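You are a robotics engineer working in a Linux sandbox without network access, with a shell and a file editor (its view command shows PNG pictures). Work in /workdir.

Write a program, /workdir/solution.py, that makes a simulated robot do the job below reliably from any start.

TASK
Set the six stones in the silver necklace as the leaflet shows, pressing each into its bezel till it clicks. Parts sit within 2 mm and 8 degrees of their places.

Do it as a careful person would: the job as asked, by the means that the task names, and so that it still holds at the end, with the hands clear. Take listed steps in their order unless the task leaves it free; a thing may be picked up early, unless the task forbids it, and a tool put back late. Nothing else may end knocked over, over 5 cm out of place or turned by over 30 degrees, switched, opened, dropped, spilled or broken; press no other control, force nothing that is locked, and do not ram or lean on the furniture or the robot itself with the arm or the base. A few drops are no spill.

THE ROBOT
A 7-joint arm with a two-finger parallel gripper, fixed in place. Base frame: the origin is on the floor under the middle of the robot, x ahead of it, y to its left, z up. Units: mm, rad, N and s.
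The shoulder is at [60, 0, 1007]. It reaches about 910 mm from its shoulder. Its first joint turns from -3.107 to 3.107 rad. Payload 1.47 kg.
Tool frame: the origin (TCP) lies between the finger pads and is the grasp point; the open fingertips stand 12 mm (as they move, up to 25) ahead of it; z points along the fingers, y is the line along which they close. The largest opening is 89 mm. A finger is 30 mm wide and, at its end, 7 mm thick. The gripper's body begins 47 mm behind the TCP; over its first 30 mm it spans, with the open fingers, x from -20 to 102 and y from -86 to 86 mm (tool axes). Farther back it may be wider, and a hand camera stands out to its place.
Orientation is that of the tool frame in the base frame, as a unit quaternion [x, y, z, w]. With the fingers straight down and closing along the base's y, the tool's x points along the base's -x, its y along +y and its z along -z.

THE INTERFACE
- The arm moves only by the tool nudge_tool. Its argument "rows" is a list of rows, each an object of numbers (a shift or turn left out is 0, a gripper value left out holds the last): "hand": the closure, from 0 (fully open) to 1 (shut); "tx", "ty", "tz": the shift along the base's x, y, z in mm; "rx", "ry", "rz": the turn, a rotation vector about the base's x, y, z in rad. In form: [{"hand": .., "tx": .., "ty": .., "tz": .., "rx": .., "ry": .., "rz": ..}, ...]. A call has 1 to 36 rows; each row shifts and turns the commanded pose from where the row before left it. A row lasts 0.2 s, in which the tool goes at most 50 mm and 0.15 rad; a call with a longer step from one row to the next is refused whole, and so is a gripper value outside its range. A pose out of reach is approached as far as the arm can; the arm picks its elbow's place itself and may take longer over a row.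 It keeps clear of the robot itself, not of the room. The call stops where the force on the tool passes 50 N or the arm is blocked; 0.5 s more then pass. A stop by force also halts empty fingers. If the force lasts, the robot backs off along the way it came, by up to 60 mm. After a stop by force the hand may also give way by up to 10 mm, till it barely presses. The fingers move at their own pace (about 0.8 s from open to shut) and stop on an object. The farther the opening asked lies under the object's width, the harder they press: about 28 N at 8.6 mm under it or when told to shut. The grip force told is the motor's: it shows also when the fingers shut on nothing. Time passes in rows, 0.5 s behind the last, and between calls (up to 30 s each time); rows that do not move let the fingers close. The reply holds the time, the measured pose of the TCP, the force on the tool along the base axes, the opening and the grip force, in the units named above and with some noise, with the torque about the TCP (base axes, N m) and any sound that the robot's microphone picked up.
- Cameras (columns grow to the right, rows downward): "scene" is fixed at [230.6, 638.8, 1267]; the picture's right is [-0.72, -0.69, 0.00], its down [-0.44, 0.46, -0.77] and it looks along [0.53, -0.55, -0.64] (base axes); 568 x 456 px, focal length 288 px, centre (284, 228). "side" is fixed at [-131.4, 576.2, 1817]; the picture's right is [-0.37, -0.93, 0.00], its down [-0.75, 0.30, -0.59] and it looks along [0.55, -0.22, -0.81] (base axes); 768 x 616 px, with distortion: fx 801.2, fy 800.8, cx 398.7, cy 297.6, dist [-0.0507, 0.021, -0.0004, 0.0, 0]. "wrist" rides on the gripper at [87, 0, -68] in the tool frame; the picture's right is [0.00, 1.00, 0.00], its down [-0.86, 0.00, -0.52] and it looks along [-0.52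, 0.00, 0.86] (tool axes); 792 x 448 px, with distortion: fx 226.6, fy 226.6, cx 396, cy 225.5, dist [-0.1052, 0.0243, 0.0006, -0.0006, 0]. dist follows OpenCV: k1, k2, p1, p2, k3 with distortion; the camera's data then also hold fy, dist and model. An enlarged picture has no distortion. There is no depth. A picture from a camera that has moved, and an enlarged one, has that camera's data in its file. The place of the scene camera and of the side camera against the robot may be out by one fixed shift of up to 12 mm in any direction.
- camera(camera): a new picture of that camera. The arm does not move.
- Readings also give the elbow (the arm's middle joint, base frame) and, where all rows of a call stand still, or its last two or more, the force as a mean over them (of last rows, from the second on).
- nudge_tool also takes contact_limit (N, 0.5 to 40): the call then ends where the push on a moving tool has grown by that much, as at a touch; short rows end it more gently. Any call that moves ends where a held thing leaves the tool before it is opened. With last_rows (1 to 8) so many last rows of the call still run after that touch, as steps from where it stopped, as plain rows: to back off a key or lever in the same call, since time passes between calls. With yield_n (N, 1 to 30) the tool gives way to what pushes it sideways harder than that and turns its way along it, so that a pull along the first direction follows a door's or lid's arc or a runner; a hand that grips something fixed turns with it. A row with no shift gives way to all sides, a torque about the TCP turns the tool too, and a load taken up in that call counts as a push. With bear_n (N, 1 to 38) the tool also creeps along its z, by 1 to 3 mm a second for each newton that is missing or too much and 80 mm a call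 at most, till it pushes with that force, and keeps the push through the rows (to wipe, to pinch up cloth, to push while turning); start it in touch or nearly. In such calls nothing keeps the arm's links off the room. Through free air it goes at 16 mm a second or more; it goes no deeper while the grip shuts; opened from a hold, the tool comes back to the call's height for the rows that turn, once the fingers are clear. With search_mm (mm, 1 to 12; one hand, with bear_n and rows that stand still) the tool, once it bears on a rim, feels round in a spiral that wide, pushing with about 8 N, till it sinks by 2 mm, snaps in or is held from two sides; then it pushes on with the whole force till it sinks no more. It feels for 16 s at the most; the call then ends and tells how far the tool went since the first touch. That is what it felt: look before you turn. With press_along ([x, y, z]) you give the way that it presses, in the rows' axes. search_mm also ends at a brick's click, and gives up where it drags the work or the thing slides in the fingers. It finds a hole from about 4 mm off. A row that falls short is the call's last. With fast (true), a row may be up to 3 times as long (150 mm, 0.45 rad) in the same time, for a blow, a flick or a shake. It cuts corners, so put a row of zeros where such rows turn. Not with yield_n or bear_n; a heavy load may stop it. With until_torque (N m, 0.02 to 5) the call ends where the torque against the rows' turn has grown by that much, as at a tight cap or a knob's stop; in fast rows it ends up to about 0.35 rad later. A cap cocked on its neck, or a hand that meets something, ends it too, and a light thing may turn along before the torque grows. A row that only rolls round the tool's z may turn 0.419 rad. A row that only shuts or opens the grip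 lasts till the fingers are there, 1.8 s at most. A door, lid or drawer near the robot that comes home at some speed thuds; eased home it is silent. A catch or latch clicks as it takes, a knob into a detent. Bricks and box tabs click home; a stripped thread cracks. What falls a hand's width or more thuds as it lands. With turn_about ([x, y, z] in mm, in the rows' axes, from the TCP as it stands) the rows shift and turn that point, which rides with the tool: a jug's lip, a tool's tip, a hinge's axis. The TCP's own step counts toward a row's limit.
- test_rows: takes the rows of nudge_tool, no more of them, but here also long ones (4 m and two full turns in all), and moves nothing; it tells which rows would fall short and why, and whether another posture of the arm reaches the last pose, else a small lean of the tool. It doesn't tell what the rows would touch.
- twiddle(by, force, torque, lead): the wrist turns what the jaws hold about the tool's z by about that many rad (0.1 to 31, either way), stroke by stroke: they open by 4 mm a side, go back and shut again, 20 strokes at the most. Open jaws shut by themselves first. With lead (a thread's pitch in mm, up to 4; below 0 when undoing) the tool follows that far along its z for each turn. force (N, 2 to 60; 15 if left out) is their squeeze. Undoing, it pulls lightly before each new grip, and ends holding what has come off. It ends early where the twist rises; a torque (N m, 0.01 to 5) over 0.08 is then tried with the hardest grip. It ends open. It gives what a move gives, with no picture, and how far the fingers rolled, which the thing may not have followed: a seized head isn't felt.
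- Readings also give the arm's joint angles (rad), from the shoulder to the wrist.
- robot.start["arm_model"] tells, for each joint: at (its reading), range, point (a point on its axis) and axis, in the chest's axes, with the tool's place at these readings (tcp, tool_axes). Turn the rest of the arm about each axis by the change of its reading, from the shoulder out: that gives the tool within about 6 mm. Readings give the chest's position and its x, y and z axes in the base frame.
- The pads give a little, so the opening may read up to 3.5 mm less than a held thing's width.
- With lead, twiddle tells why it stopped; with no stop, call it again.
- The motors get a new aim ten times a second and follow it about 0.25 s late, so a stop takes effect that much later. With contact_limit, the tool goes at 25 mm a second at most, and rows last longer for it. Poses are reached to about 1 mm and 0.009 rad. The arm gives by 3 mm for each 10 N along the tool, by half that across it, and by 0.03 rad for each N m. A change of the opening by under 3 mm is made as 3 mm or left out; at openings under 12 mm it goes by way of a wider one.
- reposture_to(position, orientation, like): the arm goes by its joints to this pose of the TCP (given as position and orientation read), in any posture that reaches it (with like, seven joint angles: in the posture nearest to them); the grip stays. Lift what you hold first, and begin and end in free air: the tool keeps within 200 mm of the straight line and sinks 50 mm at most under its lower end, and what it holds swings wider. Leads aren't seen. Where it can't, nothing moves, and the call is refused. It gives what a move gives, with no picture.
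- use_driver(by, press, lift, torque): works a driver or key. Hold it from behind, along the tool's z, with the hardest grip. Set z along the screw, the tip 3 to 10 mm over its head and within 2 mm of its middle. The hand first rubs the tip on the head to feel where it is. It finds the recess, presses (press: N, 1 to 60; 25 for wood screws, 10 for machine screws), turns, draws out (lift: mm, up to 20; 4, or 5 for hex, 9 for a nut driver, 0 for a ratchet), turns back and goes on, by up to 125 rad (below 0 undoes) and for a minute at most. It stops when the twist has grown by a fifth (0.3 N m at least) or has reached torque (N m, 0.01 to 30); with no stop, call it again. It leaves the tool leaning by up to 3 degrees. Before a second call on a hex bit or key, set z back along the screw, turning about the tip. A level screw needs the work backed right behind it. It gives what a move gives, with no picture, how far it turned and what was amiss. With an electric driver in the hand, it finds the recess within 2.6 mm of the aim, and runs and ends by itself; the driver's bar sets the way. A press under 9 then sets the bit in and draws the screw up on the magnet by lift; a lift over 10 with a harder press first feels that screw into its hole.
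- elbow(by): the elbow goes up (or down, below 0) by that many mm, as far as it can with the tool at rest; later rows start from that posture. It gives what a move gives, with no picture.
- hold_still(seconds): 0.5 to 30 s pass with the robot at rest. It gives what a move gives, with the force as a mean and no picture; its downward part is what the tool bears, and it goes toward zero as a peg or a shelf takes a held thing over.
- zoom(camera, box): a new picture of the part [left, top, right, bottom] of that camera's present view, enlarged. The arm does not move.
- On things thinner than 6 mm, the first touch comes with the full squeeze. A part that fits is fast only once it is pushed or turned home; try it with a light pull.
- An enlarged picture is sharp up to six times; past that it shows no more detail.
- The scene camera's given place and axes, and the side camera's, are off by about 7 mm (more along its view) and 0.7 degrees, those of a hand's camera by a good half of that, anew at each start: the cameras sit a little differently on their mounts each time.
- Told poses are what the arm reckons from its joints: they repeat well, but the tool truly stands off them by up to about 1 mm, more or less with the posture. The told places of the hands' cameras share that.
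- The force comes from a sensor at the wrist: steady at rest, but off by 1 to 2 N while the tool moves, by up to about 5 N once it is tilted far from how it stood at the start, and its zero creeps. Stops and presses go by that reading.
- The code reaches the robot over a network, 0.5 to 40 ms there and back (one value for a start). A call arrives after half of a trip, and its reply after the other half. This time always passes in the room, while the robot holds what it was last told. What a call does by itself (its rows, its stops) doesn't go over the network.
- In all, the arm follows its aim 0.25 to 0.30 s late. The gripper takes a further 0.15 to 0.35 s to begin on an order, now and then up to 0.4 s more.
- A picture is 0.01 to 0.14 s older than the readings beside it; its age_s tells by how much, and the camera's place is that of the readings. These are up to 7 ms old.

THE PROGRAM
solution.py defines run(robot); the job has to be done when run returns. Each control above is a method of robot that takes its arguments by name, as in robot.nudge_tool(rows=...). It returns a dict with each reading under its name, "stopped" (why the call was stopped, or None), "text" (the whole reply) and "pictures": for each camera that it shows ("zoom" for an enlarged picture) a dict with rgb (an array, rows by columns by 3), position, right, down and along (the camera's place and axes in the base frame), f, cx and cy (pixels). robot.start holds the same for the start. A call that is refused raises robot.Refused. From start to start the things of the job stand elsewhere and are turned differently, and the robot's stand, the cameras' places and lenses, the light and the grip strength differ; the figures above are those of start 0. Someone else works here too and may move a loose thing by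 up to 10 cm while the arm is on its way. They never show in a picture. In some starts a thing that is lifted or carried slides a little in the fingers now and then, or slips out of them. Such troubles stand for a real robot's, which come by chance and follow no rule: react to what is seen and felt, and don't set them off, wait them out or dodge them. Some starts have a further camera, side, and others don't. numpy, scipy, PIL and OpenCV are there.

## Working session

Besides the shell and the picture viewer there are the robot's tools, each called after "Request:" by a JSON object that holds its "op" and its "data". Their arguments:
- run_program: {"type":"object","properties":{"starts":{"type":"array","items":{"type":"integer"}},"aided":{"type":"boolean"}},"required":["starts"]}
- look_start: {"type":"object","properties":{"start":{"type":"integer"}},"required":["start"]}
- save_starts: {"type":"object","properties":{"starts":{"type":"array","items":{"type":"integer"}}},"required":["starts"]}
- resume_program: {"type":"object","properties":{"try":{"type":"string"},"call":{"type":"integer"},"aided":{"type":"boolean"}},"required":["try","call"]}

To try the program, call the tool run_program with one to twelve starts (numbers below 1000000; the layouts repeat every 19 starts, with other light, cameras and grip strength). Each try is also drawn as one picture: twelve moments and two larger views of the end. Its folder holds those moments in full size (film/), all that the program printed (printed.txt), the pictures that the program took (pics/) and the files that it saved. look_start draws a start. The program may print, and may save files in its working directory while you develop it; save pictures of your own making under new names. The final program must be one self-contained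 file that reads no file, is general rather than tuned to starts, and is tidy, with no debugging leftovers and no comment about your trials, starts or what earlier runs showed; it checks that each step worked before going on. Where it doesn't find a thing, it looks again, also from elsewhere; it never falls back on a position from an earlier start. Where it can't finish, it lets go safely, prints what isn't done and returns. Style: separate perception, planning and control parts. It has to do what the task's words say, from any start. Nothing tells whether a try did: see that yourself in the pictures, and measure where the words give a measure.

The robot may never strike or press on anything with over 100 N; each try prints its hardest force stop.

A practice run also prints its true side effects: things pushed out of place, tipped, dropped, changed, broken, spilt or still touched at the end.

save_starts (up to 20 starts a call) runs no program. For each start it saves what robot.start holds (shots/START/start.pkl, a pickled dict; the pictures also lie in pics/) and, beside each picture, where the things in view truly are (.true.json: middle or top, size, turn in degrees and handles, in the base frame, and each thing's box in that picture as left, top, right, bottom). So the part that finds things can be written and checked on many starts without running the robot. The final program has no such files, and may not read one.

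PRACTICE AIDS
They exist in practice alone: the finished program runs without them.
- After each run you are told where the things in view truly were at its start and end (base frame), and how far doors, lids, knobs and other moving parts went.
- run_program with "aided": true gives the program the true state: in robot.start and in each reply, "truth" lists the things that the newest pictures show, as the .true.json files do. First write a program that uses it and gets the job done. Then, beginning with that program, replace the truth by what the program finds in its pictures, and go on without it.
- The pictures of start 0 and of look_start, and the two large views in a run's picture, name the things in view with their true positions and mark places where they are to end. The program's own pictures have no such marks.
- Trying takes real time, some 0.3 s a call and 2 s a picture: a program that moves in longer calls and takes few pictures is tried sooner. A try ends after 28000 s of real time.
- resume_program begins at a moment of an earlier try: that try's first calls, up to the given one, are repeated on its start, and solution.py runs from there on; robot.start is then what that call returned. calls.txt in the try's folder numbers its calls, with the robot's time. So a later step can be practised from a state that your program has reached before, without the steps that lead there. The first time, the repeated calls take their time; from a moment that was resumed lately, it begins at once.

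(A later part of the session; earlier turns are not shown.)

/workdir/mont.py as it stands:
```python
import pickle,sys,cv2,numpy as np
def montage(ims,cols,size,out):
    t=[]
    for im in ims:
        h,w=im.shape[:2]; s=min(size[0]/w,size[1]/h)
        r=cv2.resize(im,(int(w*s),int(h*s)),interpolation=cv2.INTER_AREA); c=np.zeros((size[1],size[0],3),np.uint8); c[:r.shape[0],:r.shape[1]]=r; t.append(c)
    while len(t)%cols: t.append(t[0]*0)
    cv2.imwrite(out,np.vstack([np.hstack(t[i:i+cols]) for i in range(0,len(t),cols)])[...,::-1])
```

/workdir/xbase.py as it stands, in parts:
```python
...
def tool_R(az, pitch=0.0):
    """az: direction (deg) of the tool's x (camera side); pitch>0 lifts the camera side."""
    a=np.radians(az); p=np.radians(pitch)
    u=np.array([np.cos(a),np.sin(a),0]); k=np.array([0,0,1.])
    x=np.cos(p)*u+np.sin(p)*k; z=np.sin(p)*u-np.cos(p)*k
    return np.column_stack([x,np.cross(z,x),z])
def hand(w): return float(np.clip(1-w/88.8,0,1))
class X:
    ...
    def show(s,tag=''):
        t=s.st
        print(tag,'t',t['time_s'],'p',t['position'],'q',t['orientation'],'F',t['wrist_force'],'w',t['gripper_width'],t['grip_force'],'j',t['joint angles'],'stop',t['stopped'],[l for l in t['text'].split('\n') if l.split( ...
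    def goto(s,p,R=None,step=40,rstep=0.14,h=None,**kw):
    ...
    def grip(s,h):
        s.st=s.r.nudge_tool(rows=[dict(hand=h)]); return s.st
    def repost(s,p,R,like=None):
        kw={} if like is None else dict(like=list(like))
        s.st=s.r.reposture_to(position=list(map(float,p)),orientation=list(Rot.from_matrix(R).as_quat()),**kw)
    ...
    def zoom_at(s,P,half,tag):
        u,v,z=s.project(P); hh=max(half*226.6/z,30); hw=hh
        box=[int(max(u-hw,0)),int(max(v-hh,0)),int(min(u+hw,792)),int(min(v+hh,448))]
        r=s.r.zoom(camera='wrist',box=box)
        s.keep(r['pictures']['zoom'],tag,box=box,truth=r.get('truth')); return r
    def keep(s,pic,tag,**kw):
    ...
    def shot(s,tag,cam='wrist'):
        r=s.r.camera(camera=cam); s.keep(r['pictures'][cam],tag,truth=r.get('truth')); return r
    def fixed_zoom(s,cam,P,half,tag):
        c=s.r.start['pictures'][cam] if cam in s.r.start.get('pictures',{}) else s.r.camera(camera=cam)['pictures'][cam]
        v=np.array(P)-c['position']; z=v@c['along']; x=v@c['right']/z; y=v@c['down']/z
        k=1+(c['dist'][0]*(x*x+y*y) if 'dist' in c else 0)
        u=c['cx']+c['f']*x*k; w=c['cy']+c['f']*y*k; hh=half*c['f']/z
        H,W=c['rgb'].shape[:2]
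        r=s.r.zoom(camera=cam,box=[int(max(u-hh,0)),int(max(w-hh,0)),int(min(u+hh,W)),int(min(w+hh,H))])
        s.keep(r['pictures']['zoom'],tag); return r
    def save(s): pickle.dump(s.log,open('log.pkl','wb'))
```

View /workdir/v/m.png

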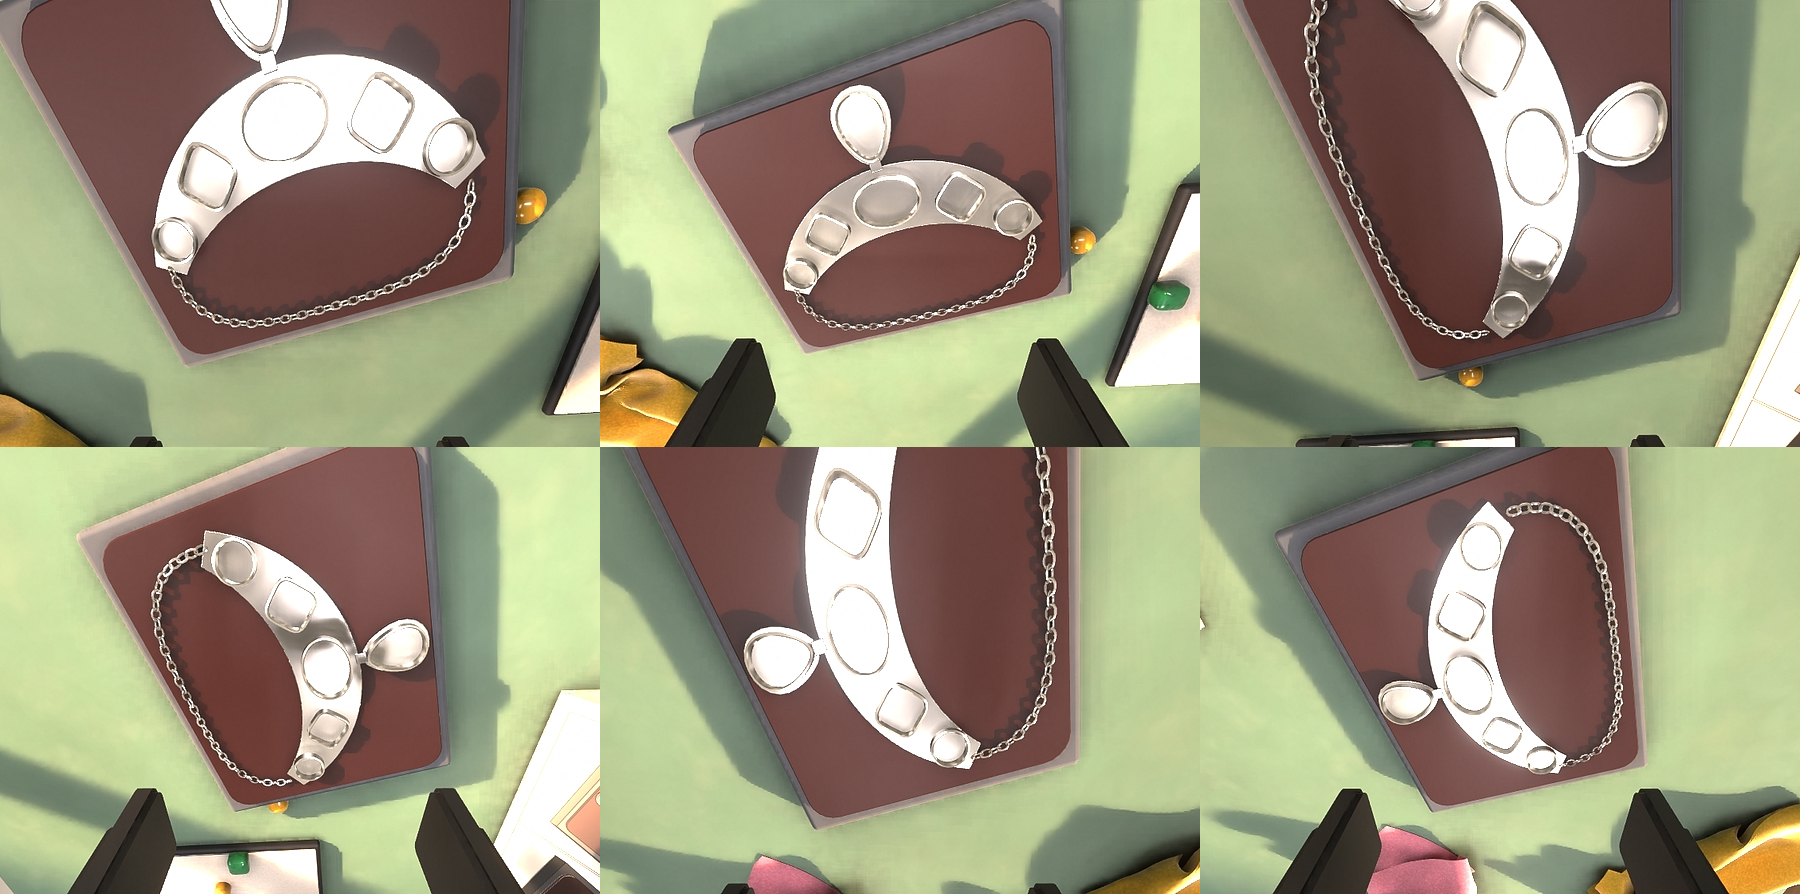

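```bash
cd /workdir; cat > geo.py <<'E'
import numpy as np,cv2,pickle
from scipy.spatial.transform import Rotation as Rot
def camR(l): 
    R=np.column_stack([l['right'],l['down'],l['along']]); u,s,v=np.linalg.svd(R); return u@v
def proj(l,P,he=np.zeros(6)):
    R=camR(l); C=np.array(l['position'])+R@he[:3]; R=R@Rot.from_rotvec(he[3:]).as_matrix()
    v=(P-C)@R; x=v[...,0]/v[...,2]; y=v[...,1]/v[...,2]
    if 'dist' in l:
        k1,k2,p1,p2,k3=l['dist']; r2=x*x+y*y; k=1+k1*r2+k2*r2*r2
        x,y=x*k+2*p1*x*y+p2*(r2+2*x*x),y*k+p1*(r2+2*y*y)+2*p2*x*y
    return np.stack([l['cx']+l['f']*x,l['cy']+l.get('fy',l['f'])*y],-1)
def rect(l,c,yaw,z,hx,hy,res,he=np.zeros(6),off=(0,0)):
    xs=np.arange(-hx,hx,res)+off[0]; ys=np.arange(hy,-hy,-res)+off[1]; X,Y=np.meshgrid(xs,ys)
    ca,sa=np.cos(yaw),np.sin(yaw)
    P=np.stack([c[0]+ca*X-sa*Y,c[1]+sa*X+ca*Y,np.full_like(X,z)],-1)
    uv=proj(l,P,he).astype(np.float32)
    return cv2.remap(l['rgb'],uv[...,0],uv[...,1],cv2.INTER_LINEAR)
E
python3 -c "
from mont import *
from geo import *
L=pickle.load(open('runs/004_start15/log.pkl','rb'))
ims=[rect(l,(357,487),np.radians(152),753,100,85,0.2) for l in L[:6]]
im=ims[3].copy()
for k in range(-100,101,10):
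    cv2.line(im,(int((k+100)*5),0),(int((k+100)*5),12),(0,0,255)); cv2.putText(im,str(k),(int((k+100)*5)-10,24),0,0.35,(0,0,255))
    cv2.line(im,(0,int((85-k)*5)),(12,int((85-k)*5)),(0,0,255)); cv2.putText(im,str(k),(14,int((85-k)*5)+4),0,0.35,(0,0,255))
cv2.imwrite('v/m.png',im[...,::-1])
"
```

```text
(no output)
```

View /workdir/v/m.png

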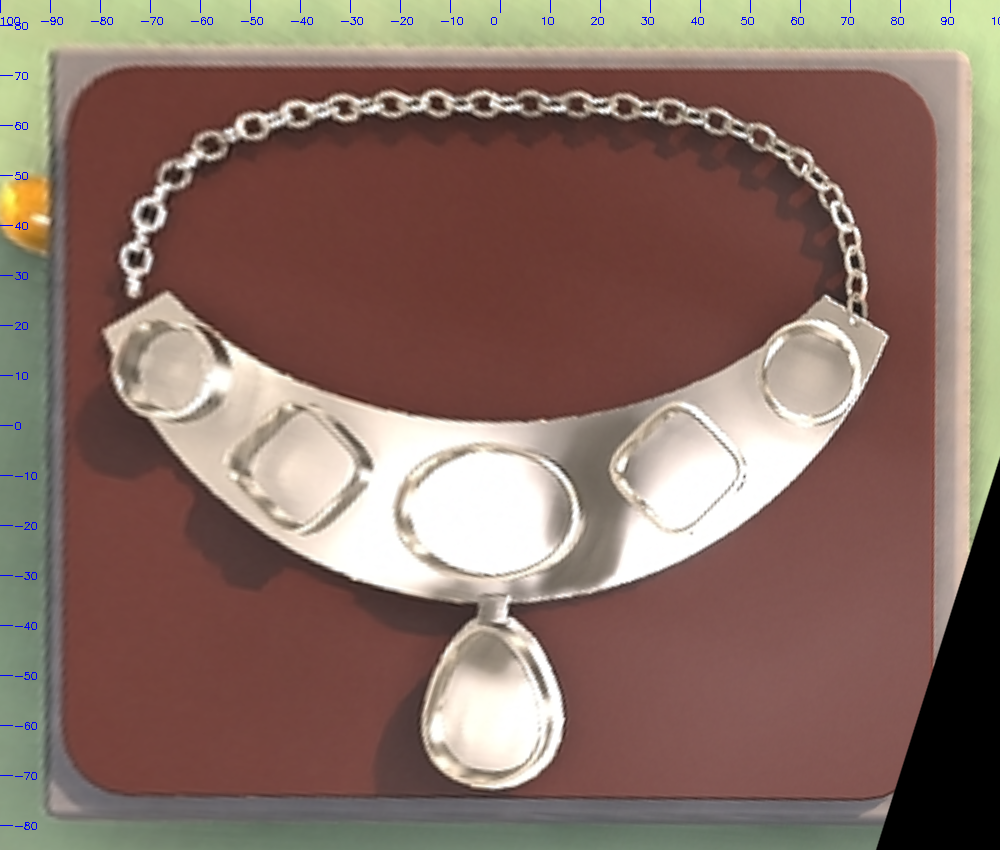

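```bash
cd /workdir; cat > e2.py <<'E'
def run(robot):
    x=X(robot)
    x.repost([420,340,900],tool_R(40),like=[0.75,0.2,0,1.2,0,1.0,0])
    B=np.array([357,487,755.]); a=np.radians(152); Rb=np.array([[np.cos(a),-np.sin(a),0],[np.sin(a),np.cos(a),0],[0,0,1]])
    bez=dict(oval=(0,-17),sq1=(37,-8),sq2=(-37,-8),r1=(64,11),r2=(-64,11),tear=(0,-57))
    first=True
    for az,pitch,back,h in ((45,0,50,170),(-45,0,50,170),(-100,-15,30,170),(0,20,90,170),(135,0,50,170),(190,-20,0,170),(90,-30,0,190)):
        R=tool_R(az,pitch); u=np.array([np.cos(np.radians(az)),np.sin(np.radians(az)),0])
        x.goto(B+u*back+[0,0,h]-R@[87,0,-68],R)
        if first:
            x.show('a')
            for i in range(3): x.st=robot.hold_still(seconds=0.5); x.show('hold')
            for d in (0.3,0.3,-0.3,-0.3,0):
                x.st=robot.nudge_tool(rows=[dict(tx=d)]); print(d,x.p)
            first=False
        x.st=robot.hold_still(seconds=0.5)
        x.zoom_at(B,100,'block')
        for n,b in bez.items(): x.zoom_at(B+Rb@[b[0],b[1],0],22,n)
    x.goto([400,400,880],tool_R(45)); x.grip(1); x.show('shut')
    for P in ([330,330,730],B+Rb@[0,30,0],B+Rb@[0,-17,0],[500,300,740]):
        x.goto([P[0],P[1],830],tool_R(45)); x.goto([P[0],P[1],P[2]+35],tool_R(45))
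        x.st=robot.nudge_tool(rows=[dict(tz=-1)]*25,contact_limit=2); x.show('touch')
        x.st=robot.hold_still(seconds=0.5); x.show('held')
        x.goto([P[0],P[1],830],tool_R(45))
    x.goto([330,330,860],tool_R(45))
    for az,w in ((45,88),(45,20),(135,20),(-45,40),(0,0)):
        x.goto([330,330,860],tool_R(az)); x.grip(hand(w))
        x.fixed_zoom('side',x.p+[0,0,70],140,'grip'); x.fixed_zoom('scene',x.p+[0,0,70],140,'grip'); x.shot('gripw')
    x.save()
E
cat xbase.py e2.py > solution.py
```

```text
(no output)
```

Request:
{"op": "run_program", "data": {"starts": [15]}}

```text
start 15: the program crashed; ended at 34 s after 59 calls; force stops 0; side effects: none; picture: runs/005_start15/film.png
truly, at the start (base frame, mm): setting block middle [357.0, 487.0, 744.0], turned 152.0 degrees; blue oval stone middle [535.0, 286.0, 746.0], turned -53.0 degrees; red teardrop stone middle [455.0, 198.0, 746.0], turned -148.0 degrees; green square stone middle [446.0, 325.0, 746.0], turned 5.0 degrees; yellow round stone middle [463.0, 281.0, 746.0], turned -170.0 degrees; green square stone middle [478.0, 230.0, 746.0], turned -48.0 degrees; yellow round stone middle [426.0, 395.0, 736.0], turned 172.0 degrees; yellow duster middle [76.0, 517.0, 742.0], its own corners [[115.0, 621.0, 739.0], [143.0, 554.0, 737.0], [66.0, 409.0, 731.0], [-40.0, 496.0, 731.0]], 40% lying open; stone pad middle [474.0, 283.0, 735.0], turned -41.0 degrees; polish bottle middle [503.0, 162.0, 769.0], turned -45.0 degrees
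truly, at the end (base frame, mm): setting block middle [357.0, 487.0, 744.0], turned 152.0 degrees; blue oval stone middle [535.0, 286.0, 746.0], turned -53.0 degrees; red teardrop stone middle [455.0, 198.0, 746.0], turned -148.0 degrees; green square stone middle [446.0, 325.0, 746.0], turned 5.0 degrees; yellow round stone middle [463.0, 281.0, 746.0], turned -170.0 degrees; green square stone middle [478.0, 230.0, 746.0], turned -48.0 degrees; yellow round stone middle [426.0, 395.0, 736.0], turned 172.0 degrees; necklace leaflet middle [708.0, 517.0, 863.0], turned -43.0 degrees; stone pad middle [474.0, 283.0, 735.0], turned -41.0 degrees; dusting brush middle [602.0, 261.0, 773.0], turned -45.0 degrees; pink flannel middle [234.0, 697.0, 749.0], its own corners [[243.0, 679.0, 731.0], [320.0, 656.0, 731.0], [307.0, 703.0, 749.0], [137.0, 685.0, 731.0]], 23% lying open; rouge stick middle [552.0, 211.0, 762.0], turned -45.0 degrees; polish bottle middle [503.0, 162.0, 769.0], turned -45.0 degrees; yellow duster middle [76.0, 517.0, 742.0], its own corners [[115.0, 621.0, 739.0], [143.0, 554.0, 737.0], [66.0, 409.0, 731.0], [-40.0, 496.0, 731.0]], 40% lying open
a t 4.3 p [331.7, 460.9, 856.8] q [0.924, 0.383, 0.001, 0.0] F [0.1, 0.4, 0.3] w 88.8 0.1 j [0.916, 0.342, 0.131, 1.934, -0.058, 0.866, 0.293] stop None []
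hold t 5.4 p [330.9, 461.0, 856.6] q [0.924, 0.383, 0.001, -0.003] F [-0.3, -0.1, 0.0] w 88.8 0.2 j [0.915, 0.34, 0.134, 1.937, -0.054, 0.862, 0.288] stop None ['mean force: [-0.23, 0.06, 0.01]']
hold t 6.4 p [330.9, 461.0, 856.6] q [0.924, 0.383, 0.001, -0.002] F [-0.3, 0.1, 0.0] w 88.8 0.0 j [0.915, 0.34, 0.133, 1.937, -0.054, 0.864, 0.288] stop None ['mean force: [-0.23, 0.05, 0.05]']
hold t 7.4 p [331.0, 461.0, 856.6] q [0.924, 0.383, 0.001, -0.002] F [-0.1, 0.1, -0.1] w 88.8 0.2 j [0.915, 0.34, 0.133, 1.937, -0.054, 0.864, 0.288] stop None ['mean force: [-0.25, 0.07, 0.05]']
0.3 [331.  461.  856.6]
0.3 [331.  461.  856.6]
-0.3 [331.  461.  856.6]
-0.3 [331.  461.  856.6]
0 [331.  461.  856.6]
Traceback (most recent call last):
  File "solution.py", line 75, in run
    for n,b in bez.items(): x.zoom_at(B+Rb@[b[0],b[1],0],22,n)
                            ~~~~~~~~~^^^^^^^^^^^^^^^^^^^^^^^^^
  File "solution.py", line 43, in zoom_at
    r=s.r.zoom(camera='wrist',box=box)
Refused: -59 is not a number from 0 to 448
```

```bash
cd /workdir; python3 - <<'E'
s=open('xbase.py').read()
s=s.replace("        r=s.r.zoom(camera='wrist',box=box)\n","        if box[2]-box[0]<20 or box[3]-box[1]<20: return None\n        r=s.r.zoom(camera='wrist',box=box)\n")
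open('xbase.py','w').write(s)
s=open('e2.py').read()
s=s.replace("""            x.show('a')
            for i in range(3): x.st=robot.hold_still(seconds=0.5); x.show('hold')
            for d in (0.3,0.3,-0.3,-0.3,0):
                x.st=robot.nudge_tool(rows=[dict(tx=d)]); print(d,x.p)
""","""            for ax in ('tx','ty','tz'):
              for d in (0.3,)*8+(-0.3,)*8+(1,1,1,-1,-1,-1,3,-3,3,-3):
                x.st=robot.nudge_tool(rows=[{ax:d}]); print(ax,d,x.p,np.round(Rot.from_matrix(x.R@R.T).as_rotvec(),3))
""").replace("(90,-30,0,190)","(90,-25,40,190)")
s=s.replace("    x.save()","    x.save(); print(' '*2500)")
open('e2.py','w').write(s)
E
cat xbase.py e2.py > solution.py
```

```text
(no output)
```

Request:
{"op": "run_program", "data": {"starts": [15], "aided": true}}

```text
start 15: the program ran to its end; ended at 146 s after 186 calls; force stops 0; side effects: none; picture: runs/006_start15/film.png
truly, at the start (base frame, mm): setting block middle [357.0, 487.0, 744.0], turned 152.0 degrees; blue oval stone middle [535.0, 286.0, 746.0], turned -53.0 degrees; red teardrop stone middle [455.0, 198.0, 746.0], turned -148.0 degrees; green square stone middle [446.0, 325.0, 746.0], turned 5.0 degrees; yellow round stone middle [463.0, 281.0, 746.0], turned -170.0 degrees; green square stone middle [478.0, 230.0, 746.0], turned -48.0 degrees; yellow round stone middle [426.0, 395.0, 736.0], turned 172.0 degrees; yellow duster middle [76.0, 517.0, 742.0], its own corners [[115.0, 621.0, 739.0], [143.0, 554.0, 737.0], [66.0, 409.0, 731.0], [-40.0, 496.0, 731.0]], 40% lying open; stone pad middle [474.0, 283.0, 735.0], turned -41.0 degrees; polish bottle middle [503.0, 162.0, 769.0], turned -45.0 degrees
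truly, at the end (base frame, mm): setting block middle [357.0, 487.0, 744.0], turned 152.0 degrees; blue oval stone middle [535.0, 286.0, 746.0], turned -53.0 degrees; red teardrop stone middle [455.0, 198.0, 746.0], turned -148.0 degrees; green square stone middle [446.0, 325.0, 746.0], turned 5.0 degrees; yellow round stone middle [463.0, 281.0, 746.0], turned -170.0 degrees; green square stone middle [478.0, 230.0, 746.0], turned -48.0 degrees; yellow round stone middle [426.0, 395.0, 736.0], turned 172.0 degrees; stone pad middle [474.0, 283.0, 735.0], turned -41.0 degrees; polish bottle middle [503.0, 162.0, 769.0], turned -45.0 degrees; rouge stick middle [552.0, 211.0, 762.0], turned -45.0 degrees; dusting brush middle [602.0, 261.0, 773.0], turned -45.0 degrees; yellow duster middle [76.0, 517.0, 742.0], its own corners [[115.0, 621.0, 739.0], [143.0, 554.0, 737.0], [66.0, 409.0, 731.0], [-40.0, 496.0, 731.0]], 40% lying open; pink flannel middle [234.0, 697.0, 749.0], its own corners [[243.0, 679.0, 731.0], [320.0, 656.0, 731.0], [307.0, 703.0, 749.0], [137.0, 685.0, 731.0]], 23% lying open; care kit tray middle [648.0, 114.0, 744.0], turned -45.0 degrees; necklace leaflet middle [708.0, 517.0, 863.0], turned -43.0 degrees
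```

```bash
cd /workdir; cut -c1-230 runs/006_start15/printed.txt
```

```text
tx 0.3 [330.4 460.8 857. ] [-0.002 -0.001  0.   ]
tx 0.3 [330.4 460.8 857.1] [-0.002 -0.001  0.   ]
tx 0.3 [331.4 461.3 857. ] [-0.002 -0.001  0.   ]
tx 0.3 [331.3 461.2 857. ] [-0.002 -0.001  0.   ]
tx 0.3 [331.3 461.2 857. ] [-0.002 -0.001  0.   ]
tx 0.3 [332.7 460.8 856.9] [-0.002 -0.001  0.   ]
tx 0.3 [332.8 460.7 856.6] [-0.002 -0.001  0.   ]
tx 0.3 [332.8 460.7 856.7] [-0.002 -0.001  0.   ]
tx -0.3 [332.8 460.7 856.7] [-0.002 -0.001  0.   ]
tx -0.3 [332.8 460.7 856.7] [-0.002 -0.001  0.   ]
tx -0.3 [332.8 460.7 856.7] [-0.002 -0.001  0.   ]
tx -0.3 [331.8 460.1 856.6] [-0.002 -0.001  0.   ]
tx -0.3 [331.2 461.3 856.8] [-0.002 -0.001  0.003]
tx -0.3 [331.3 461.2 856.7] [-0.002 -0.001  0.   ]
tx -0.3 [331.3 461.2 856.8] [-0.002 -0.001  0.   ]
tx -0.3 [330.2 460.7 856.8] [-0.002 -0.001  0.   ]
tx 1 [331.4 461.1 856.7] [-0.002 -0.001  0.   ]
tx 1 [332.6 460.6 856.8] [-0.002 -0.001  0.   ]
tx 1 [333.6 461.2 857. ] [-0.002 -0.001  0.   ]
tx -1 [332.6 460.5 856.8] [-0.002 -0.001  0.   ]
tx -1 [331.1 461.1 856.8] [-0.002 -0.001  0.003]
tx -1 [330.3 460.7 856.8] [-0.002 -0.001  0.   ]
tx 3 [334.3 461.1 857. ] [-0.002 -0.001  0.   ]
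tx -3 [330.3 460.6 856.8] [-0.002 -0.001  0.003]
tx 3 [333.3 460.8 857.1] [-0.002 -0.001  0.   ]
tx -3 [330.6 460.5 856.7] [-0.002 -0.001  0.003]
ty 0.3 [330.1 461.5 856.8] [-0.002 -0.001  0.003]
ty 0.3 [330.2 461.4 856.8] [-0.002 -0.001  0.   ]
ty 0.3 [330.2 461.4 856.8] [-0.002 -0.001  0.   ]
ty 0.3 [330.2 461.4 856.8] [-0.002 -0.001  0.   ]
ty 0.3 [329.7 462.4 856.7] [-0.002 -0.001  0.003]
ty 0.3 [330.9 462.9 856.9] [-0.002 -0.001  0.   ]
ty 0.3 [330.7 462.9 856.7] [-0.002 -0.001  0.   ]
ty 0.3 [330.7 462.9 856.8] [-0.002 -0.001  0.   ]
ty -0.3 [330.7 462.9 856.8] [-0.002 -0.001  0.   ]
ty -0.3 [330.7 462.9 856.8] [-0.002 -0.001  0.   ]
ty -0.3 [330.7 462.9 856.8] [-0.002 -0.001  0.   ]
ty -0.3 [330.  461.2 856.6] [-0.002 -0.001  0.   ]
ty -0.3 [330.1 461.4 856.9] [-0.002 -0.001  0.   ]
ty -0.3 [330.1 461.3 856.8] [-0.002 -0.001  0.   ]
ty -0.3 [330.1 461.3 856.8] [-0.002 -0.001  0.   ]
ty -0.3 [330.6 460.4 856.7] [-0.002 -0.001  0.   ]
ty 1 [330.4 461.5 856.9] [-0.002 -0.001  0.003]
ty 1 [330.7 462.9 856.7] [-0.002 -0.001  0.   ]
ty 1 [330.3 463.7 856.6] [-0.002 -0.001  0.003]
ty -1 [330.7 462.7 856.8] [-0.002 -0.001  0.   ]
ty -1 [330.1 461.2 856.3] [-0.002 -0.001  0.   ]
ty -1 [330.1 461.5 856.5] [-0.002 -0.001  0.   ]
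ty 3 [330.4 463.9 856.9] [-0.002 -0.001  0.003]
ty -3 [330.1 460.6 856.1] [-0.002 -0.001  0.   ]
ty 3 [330.4 463.7 856.8] [-0.002 -0.001  0.003]
ty -3 [330.2 461.  856.7] [-0.002 -0.001  0.   ]
tz 0.3 [330.2 461.2 856.9] [-0.002 -0.001  0.   ]
tz 0.3 [330.2 461.1 856.9] [-0.002 -0.001  0.   ]
tz 0.3 [330.3 461.2 858.2] [-0.002 -0.001  0.   ]
tz 0.3 [330.3 461.1 858. ] [-0.002 -0.001  0.   ]
tz 0.3 [330.3 461.1 858.1] [-0.002 -0.001  0.   ]
tz 0.3 [330.3 461.4 858.9] [-0.002 -0.001  0.   ]
tz 0.3 [330.3 461.3 858.7] [-0.002 -0.001  0.   ]
tz 0.3 [330.3 461.3 858.7] [-0.002 -0.001  0.   ]
tz -0.3 [330.3 461.3 858.8] [-0.002 -0.001  0.   ]
tz -0.3 [330.3 461.3 858.8] [-0.002 -0.001  0.   ]
tz -0.3 [330.3 461.3 858.8] [-0.002 -0.001  0.   ]
tz -0.3 [330.2 460.9 857.6] [-0.002 -0.001  0.   ]
tz -0.3 [330.2 460.9 857.7] [-0.002 -0.001  0.   ]
tz -0.3 [330.2 460.9 857.7] [-0.002 -0.001  0.   ]
tz -0.3 [330.2 460.9 856.5] [-0.002 -0.001  0.   ]
tz -0.3 [330.3 460.9 856.6] [-0.002 -0.001  0.   ]
tz 1 [330.2 461.3 857.9] [-0.002 -0.001  0.   ]
tz 1 [330.5 461.3 859. ] [-0.002 -0.001  0.   ]
tz 1 [330.5 461.4 860.1] [-0.002 -0.001  0.   ]
tz -1 [330.5 461.4 859. ] [-0.002 -0.001  0.   ]
tz -1 [330.4 461.3 857.8] [-0.002 -0.001  0.   ]
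tz -1 [330.3 461.2 856.9] [-0.002 -0.001  0.   ]
tz 3 [330.2 461.2 860.1] [-0.002 -0.001  0.   ]
tz -3 [330.2 461.1 856.4] [-0.002 -0.001  0.   ]
tz 3 [330.2 461.1 860.2] [-0.001 -0.003  0.   ]
tz -3 [330.1 461.  856.7] [-0.002 -0.001  0.   ]
shut t 95.0 p [400.8, 400.3, 880.3] q [0.925, 0.379, 0.0, -0.002] F [-0.1, 0.3, -0.2] w 0.0 19.4 j [0.696, 0.281, 0.182, 1.95, -0.059, 0.915, 0.127] stop None ['mean force: [-0.24, 0.24, -0.06]']
touch t 100.0 p [330.3, 329.9, 754.9] q [0.923, 0.384, -0.002, 0.0] F [-0.3, 0.3, 0.5] w 0.0 19.9 j [0.74, 0.278, 0.134, 2.407, -0.077, 0.463, 0.15] stop stopped in row 12: the force on the tool changed by as much as was asked; th
held t 101.1 p [330.4, 330.0, 754.9] q [0.923, 0.384, -0.002, 0.0] F [0.0, 0.3, 0.3] w 0.0 20.4 j [0.74, 0.278, 0.134, 2.407, -0.077, 0.463, 0.15] stop None ['mean force: [-0.22, 0.28, 0.24]']
touch t 108.7 p [343.2, 459.2, 776.9] q [0.924, 0.382, 0.001, 0.0] F [-0.2, 0.3, 0.5] w 0.0 22.0 j [0.843, 0.508, 0.187, 1.953, -0.143, 0.691, 0.33] stop stopped in row 16: the force on the tool changed by as much as was asked; th
held t 109.7 p [343.2, 459.2, 776.9] q [0.924, 0.382, 0.001, 0.0] F [-0.2, 0.4, 0.6] w 0.0 21.4 j [0.843, 0.508, 0.187, 1.953, -0.143, 0.691, 0.33] stop None ['mean force: [-0.12, 0.33, 0.41]']
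touch t 115.8 p [364.7, 502.5, 782.8] q [0.924, 0.383, 0.001, 0.0] F [-0.2, 0.1, 0.4] w 0.0 20.7 j [0.864, 0.63, 0.187, 1.726, -0.154, 0.798, 0.34] stop stopped in row 9: the force on the tool changed by as much as was asked; the 
held t 116.8 p [364.6, 502.5, 782.8] q [0.924, 0.383, 0.001, 0.0] F [-0.1, 0.2, 0.2] w 0.0 20.4 j [0.864, 0.63, 0.187, 1.728, -0.154, 0.798, 0.34] stop None ['mean force: [-0.15, 0.18, 0.25]']
touch t 123.6 p [500.7, 300.3, 764.8] q [0.924, 0.382, -0.001, 0.0] F [-0.3, 0.0, 0.2] w 0.0 21.8 j [0.487, 0.511, 0.115, 1.981, -0.094, 0.654, -0.122] stop stopped in row 12: the force on the tool changed by as much as was asked;
held t 124.6 p [500.7, 300.3, 764.8] q [0.924, 0.382, -0.001, 0.0] F [-0.1, 0.2, 0.6] w 0.0 21.6 j [0.487, 0.511, 0.115, 1.981, -0.094, 0.654, -0.122] stop None ['mean force: [-0.15, 0.14, 0.4]']
                                                                                                                                                                                                                                      
```

```bash
cd /workdir; python3 -c "
from mont import *
L=pickle.load(open('runs/006_start15/log.pkl','rb'))
S=[[l['rgb'][:,172:620] for l in L if l['tag']==n][i] for n,i in (('oval',0),('sq1',1),('r1',2),('tear',3),('tear',2))]
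G=[l['rgb'] for l in L if l['tag']=='grip']
W=[l['rgb'] for l in L if l['tag']=='gripw']
montage(S+G[0::2]+[G[1],G[3],G[5],W[1][150:,200:600],W[3][150:,200:600]],5,(340,320),'v/m.png')
"
```

```text
(no output)
```

View /workdir/v/m.png

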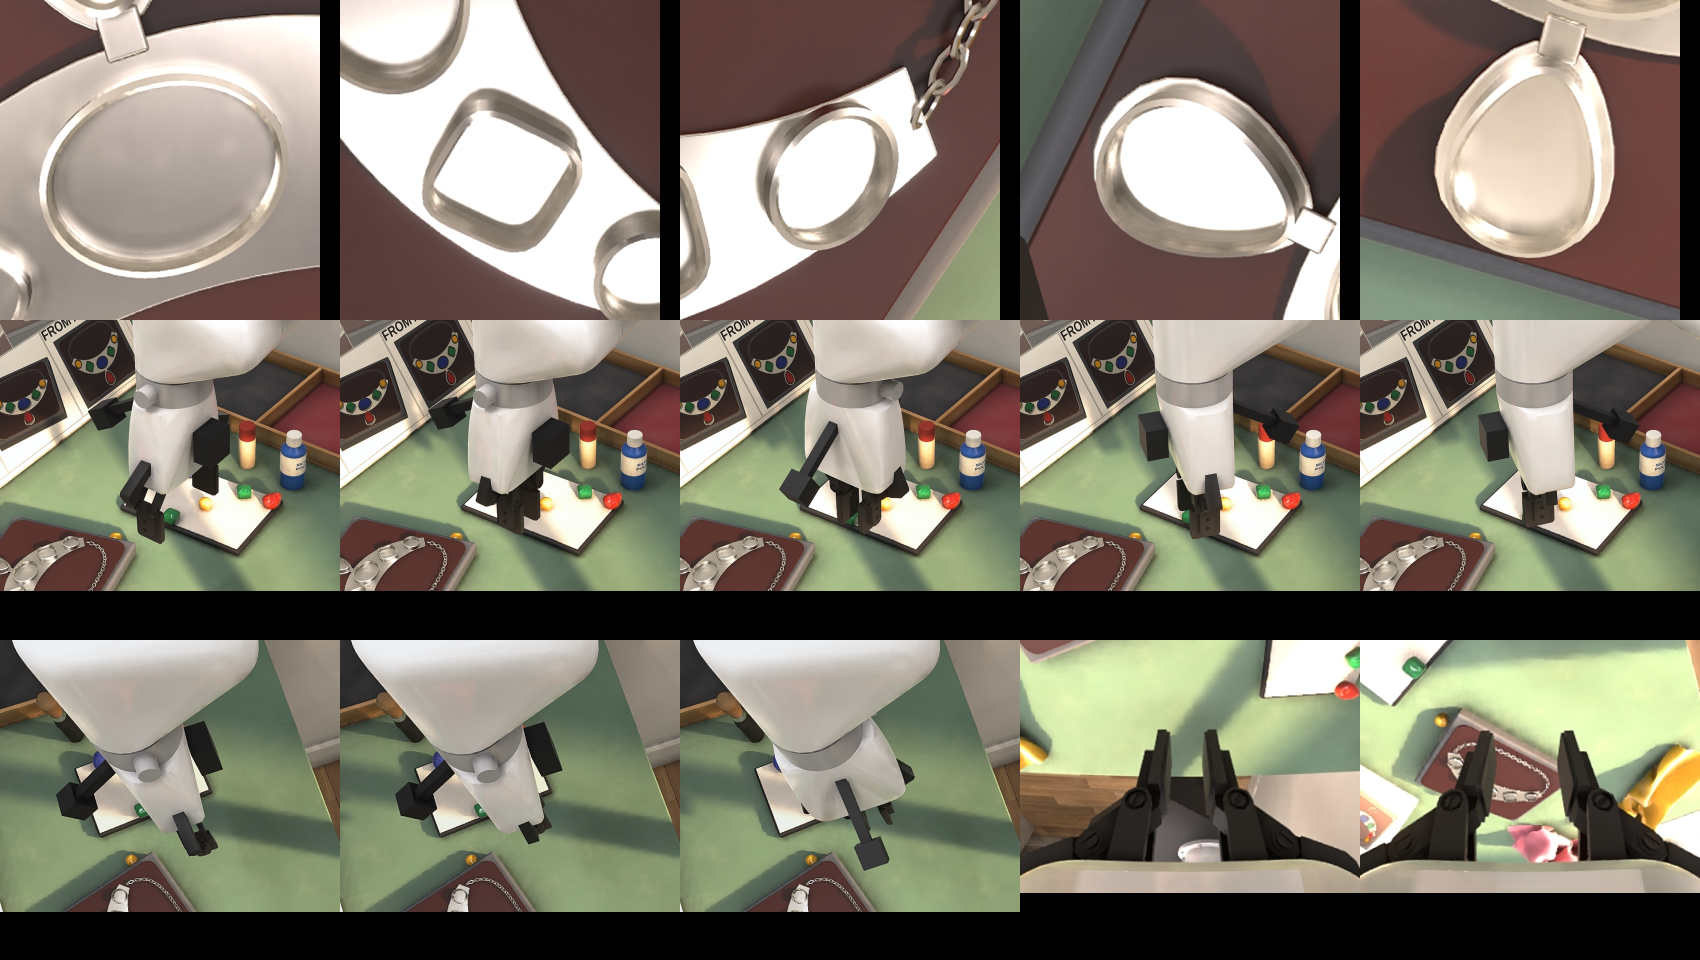

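```bash
cd /workdir; cat > e3.py <<'E'
def run(robot):
    x=X(robot)
    c=robot.start['pictures']['scene']
    P=c['position']+c['along']*620
    v=np.array(c['along']); dn=np.array(c['down']); rt=np.array(c['right'])
    x.repost([420,0,1100],tool_R(0),like=[0,0.2,0,1.2,0,1.0,0])
    for name,R,w in (('y',np.column_stack([np.cross(v,dn),v,dn]),22),('x',np.column_stack([v,np.cross(dn,v),dn]),30),('x',np.column_stack([v,np.cross(dn,v),dn]),50)):
        if np.linalg.det(R)<0: R[:,0]*=-1
        x.goto(P+dn*100,R); x.grip(hand(w)); x.st=robot.hold_still(seconds=0.5); x.show(name)
        x.fixed_zoom('scene',x.p-dn*130,230,name); x.fixed_zoom('scene',x.p-dn*10,50,name)
    x.save(); print(' '*2500)
E
cat xbase.py e3.py > solution.py
cat > fitmat.py <<'E'
from geo import *
from scipy.optimize import least_squares
from scipy.ndimage import map_coordinates,gaussian_filter1d
L=pickle.load(open('runs/006_start15/log.pkl','rb'))
V=[l for l in L if l['tag']=='block']
def rr(a,b,r):
    P=[];N=[]
    for s in (1,-1):
        for t in np.linspace(-1,1,40): P.append([t*(a-r),s*b]);N.append([0,s]);P.append([s*a,t*(b-r)]);N.append([s,0])
    for sx in (1,-1):
        for sy in (1,-1):
            for t in np.linspace(0.2,1.37,5): n=np.array([sx*np.cos(t),sy*np.sin(t)]);P.append(np.array([sx*(a-r),sy*(b-r)])+r*n);N.append(n)
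    return np.array(P),np.array(N,float)
def W(q,P,z=0):
    c,s=np.cos(q[3]),np.sin(q[3]); return np.stack([q[0]+c*P[...,0]-s*P[...,1],q[1]+s*P[...,0]+c*P[...,1],np.full(P.shape[:-1],q[2]+z)],-1)
def chroma(l):
    f=l['rgb'].astype(np.float32)+8; return cv2.GaussianBlur(np.log(f[...,0]/f[...,1]),(0,0),0.8)
p=np.r_[357,487,752,np.radians(152),np.zeros(6),89,74,12]
if __name__=='__main__':
  CH=[chroma(l) for l in V]
  for rng in (8,4,2,1.5):
    P,N=rr(*p[10:]); t=np.linspace(-rng,rng,81); obs=[]
    for l,ch in zip(V,CH):
        uv=proj(l,W(p,P[:,None]+N[:,None]*t[:,None]),p[4:10]); pr=map_coordinates(ch,[uv[...,1],uv[...,0]],order=1,cval=np.nan)
        g=-gaussian_filter1d(pr,0.25/(t[1]-t[0]),axis=1,order=1)/(t[1]-t[0]); ok=np.isfinite(g).all(1); g=np.nan_to_num(g); k=g.argmax(1); ok&=g.max(1)>0.1
        i=np.nonzero(ok)[0]; d=uv[i,-1]-uv[i,0]; T=N[i][:,::-1]*[1,-1]; tt=proj(l,W(p,P[i]+T),p[4:10])-proj(l,W(p,P[i]),p[4:10]); n=tt[:,::-1]*[1,-1]; n/=np.linalg.norm(n,axis=1)[:,None]
        obs.append((i,uv[i,k[i]],n))
    def res(p):
        P,N=rr(*p[10:]); return np.concatenate([((proj(l,W(p,P[i]),p[4:10])-u)*n).sum(1) for l,(i,u,n) in zip(V,obs)])
    r=least_squares(res,p,loss='soft_l1',f_scale=0.4,x_scale='jac'); p=r.x
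    print(np.round(p[:3],2),np.degrees(p[3]).round(2),p[4:7].round(2),np.degrees(p[7:10]).round(2),p[10:].round(2),np.median(abs(r.fun)),len(r.fun))
  J=r.jac; print(np.sqrt(np.diag(np.linalg.inv(J.T@J))).round(4)*0.4)
  np.save('p15.npy',p)
E
python3 fitmat.py
```

```text
[357.52 488.65 753.38] 151.78 [-0.51 -0.78  0.16] [ 0.01  0.12 -0.09] [86.5 72.5 14.5] 0.19390591214921066 886
[357.53 488.64 753.67] 151.78 [-0.43 -0.77  0.11] [-0.01  0.1  -0.09] [86.41 72.43 14.42] 0.15647066833234113 918
[357.54 488.64 753.64] 151.78 [-0.38 -0.78  0.12] [-0.01  0.08 -0.09] [86.41 72.43 14.39] 0.14874138272936513 926
[357.54 488.65 753.63] 151.78 [-0.38 -0.77  0.12] [-0.    0.08 -0.09] [86.41 72.44 14.39] 0.1526512779460319 929
[1.2560e-02 1.2720e-02 3.3696e-01 2.8000e-04 9.4800e-02 9.4280e-02
 9.5400e-02 2.8000e-04 4.4000e-04 2.0000e-04 1.0104e-01 9.1480e-02
 9.2120e-02]
```

Request:
{"op": "run_program", "data": {"starts": [14], "aided": true}}

```text
start 14: the program ran to its end; ended at 19 s after 16 calls; force stops 0; side effects: none; picture: runs/007_start14/film.png
truly, at the start (base frame, mm): setting block middle [438.0, 464.0, 744.0], turned -16.0 degrees; blue oval stone middle [678.0, 315.0, 742.0], turned 170.0 degrees; red teardrop stone middle [589.0, 383.0, 746.0], turned 126.0 degrees; green square stone middle [656.0, 254.0, 736.0], turned 172.0 degrees; yellow round stone middle [591.0, 190.0, 738.0], turned -134.0 degrees; green square stone middle [566.0, 243.0, 746.0], turned -39.0 degrees; yellow round stone middle [497.0, 295.0, 736.0], turned 77.0 degrees; yellow duster middle [218.0, 517.0, 742.0], its own corners [[257.0, 621.0, 739.0], [285.0, 554.0, 737.0], [208.0, 409.0, 731.0], [101.0, 496.0, 731.0]], 40% lying open; stone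 pad middle [601.0, 313.0, 735.0], turned -33.0 degrees; pink flannel middle [376.0, 697.0, 749.0], its own corners [[385.0, 679.0, 731.0], [461.0, 656.0, 731.0], [449.0, 703.0, 749.0], [279.0, 685.0, 731.0]], 23% lying open; polish bottle middle [644.0, 162.0, 769.0], turned -45.0 degrees
truly, at the end (base frame, mm): setting block middle [438.0, 464.0, 744.0], turned -16.0 degrees; blue oval stone middle [678.0, 315.0, 742.0], turned 170.0 degrees; red teardrop stone middle [589.0, 383.0, 746.0], turned 126.0 degrees; green square stone middle [656.0, 254.0, 736.0], turned 172.0 degrees; yellow round stone middle [591.0, 190.0, 738.0], turned -134.0 degrees; green square stone middle [566.0, 243.0, 746.0], turned -39.0 degrees; yellow round stone middle [497.0, 295.0, 736.0], turned 77.0 degrees
```

```bash
cd /workdir; cut -c1-200 runs/007_start14/printed.txt | head -3; cat > gv.py <<'E'
from geo import *
from mont import *
L=pickle.load(open('runs/007_start14/log.pkl','rb'))
def view(l,ax,hw,z0,z1,res,step):
    R=Rot.from_quat(l['tq']).as_matrix()
    a=np.arange(-hw,hw,res); z=np.arange(z0,z1,res); A,Z=np.meshgrid(a,z)
    P=l['tp']+A[...,None]*R[:,ax]+Z[...,None]*R[:,2]
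    uv=proj(l,P).astype(np.float32); im=cv2.remap(l['rgb'],uv[...,0],uv[...,1],cv2.INTER_CUBIC)
    im=(255*(im/255.)**0.6).astype(np.uint8)
    for k in range(-400,400,step):
        if -hw<k<hw: u=int((k+hw)/res); im[::4,u]=(255,0,0); cv2.putText(im,str(k),(u-10,12),0,0.35,(0,0,255))
        if z0<k<z1: u=int((k-z0)/res); im[u,::4]=(255,0,0); cv2.putText(im,str(k),(2,u+4),0,0.35,(0,0,255))
    return im
a=view(L[0],0,140,-340,50,0.6,40); b=view(L[2],1,140,-340,50,0.6,40)
c=view(L[1],0,50,-55,40,0.3,10); d=view(L[3],1,50,-55,40,0.3,10)
cd=np.vstack([c,d]); cd=np.vstack([cd,np.zeros((a.shape[0]-cd.shape[0],cd.shape[1],3),np.uint8)])
cv2.imwrite('v/m.png',np.hstack([a,b,cd])[...,::-1])
E
python3 gv.py
```

```text
y t 10.4 p [442.1, -72.1, 1152.2] q [0.357, 0.922, -0.141, -0.055] F [-0.4, -0.2, -0.9] w 21.6 0.1 j [0.202, -0.11, -0.213, 1.616, -0.255, 1.834, -2.45] stop None ['mean force: [-0.37, -0.19, -0.89]']
x t 15.5 p [441.4, -71.8, 1151.4] q [0.904, 0.399, -0.141, 0.061] F [-0.3, -0.2, -0.8] w 29.6 0.1 j [0.12, -0.11, -0.136, 1.621, -0.251, 1.831, -0.885] stop None ['mean force: [-0.25, -0.17, -0.8]']
x t 18.5 p [442.2, -72.6, 1151.5] q [0.904, 0.399, -0.141, 0.061] F [-0.4, -0.1, -0.8] w 49.6 0.1 j [0.119, -0.106, -0.136, 1.618, -0.251, 1.831, -0.887] stop None ['mean force: [-0.35, -0.17, -0.79]'
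```

View /workdir/v/m.png

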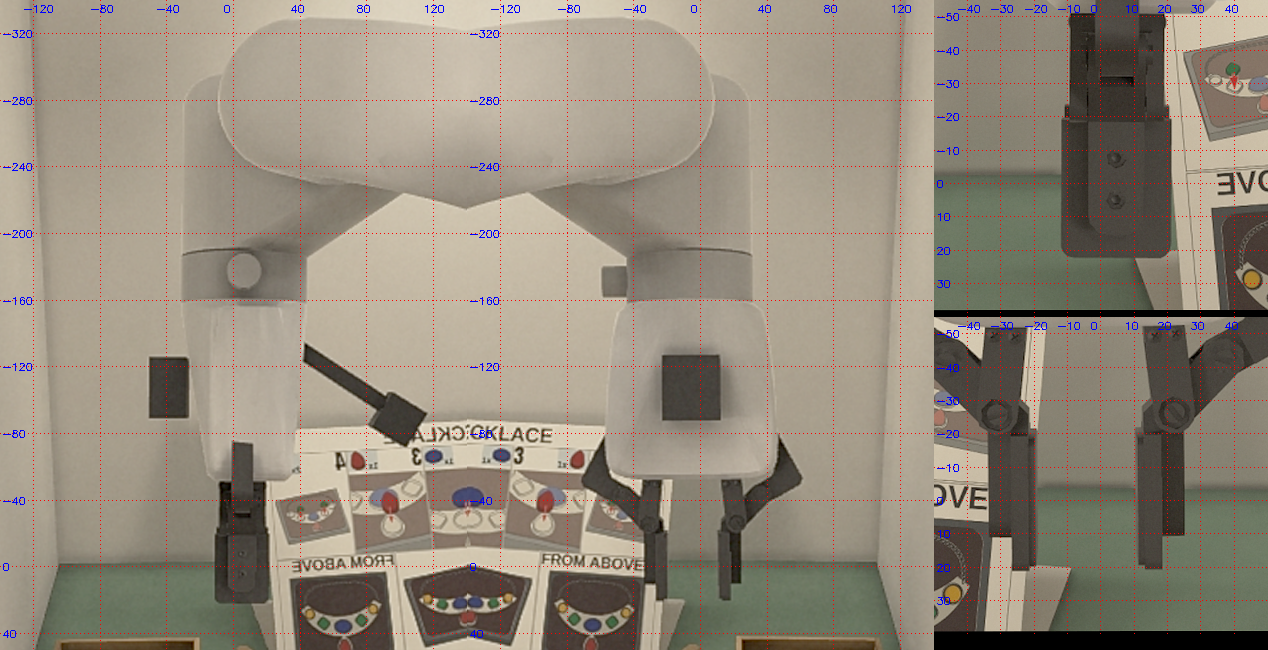

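```bash
cd /workdir; cat > fitneck.py <<'E'
from fitmat import *
from mont import *
p=np.load('p15.npy'); he=p[4:10]
bez=dict(oval=(0,-17),sq1=(37,-8),sq2=(-37,-8),r1=(64,11),r2=(-64,11),tear=(0,-57))
out=[]
for dz in (2,6):
  for n in ('oval','sq1','r1','tear'):
    b=bez[n]
    ims=[rect(l,p[:2],p[3],p[2]+dz,20,20,0.1,he,b).astype(np.float32) for l in L if l['tag']==n]
    g=[]
    for im in ims:
        y=cv2.GaussianBlur(im[...,1],(0,0),1); m=np.hypot(cv2.Sobel(y,-1,1,0),cv2.Sobel(y,-1,0,1)); g.append(np.sqrt(m))
    im=np.median(g,0); im=(np.clip(im/im.max()*300,0,255)).astype(np.uint8); im=np.dstack([im]*3)
    for k in range(-15,20,5): im[::5,200+k*10]=(255,0,0); im[200+k*10,::5]=(255,0,0)
    out.append(im)
montage(out,4,(400,400),'v/m.png')
E
python3 fitneck.py
```

```text
(no output)
```

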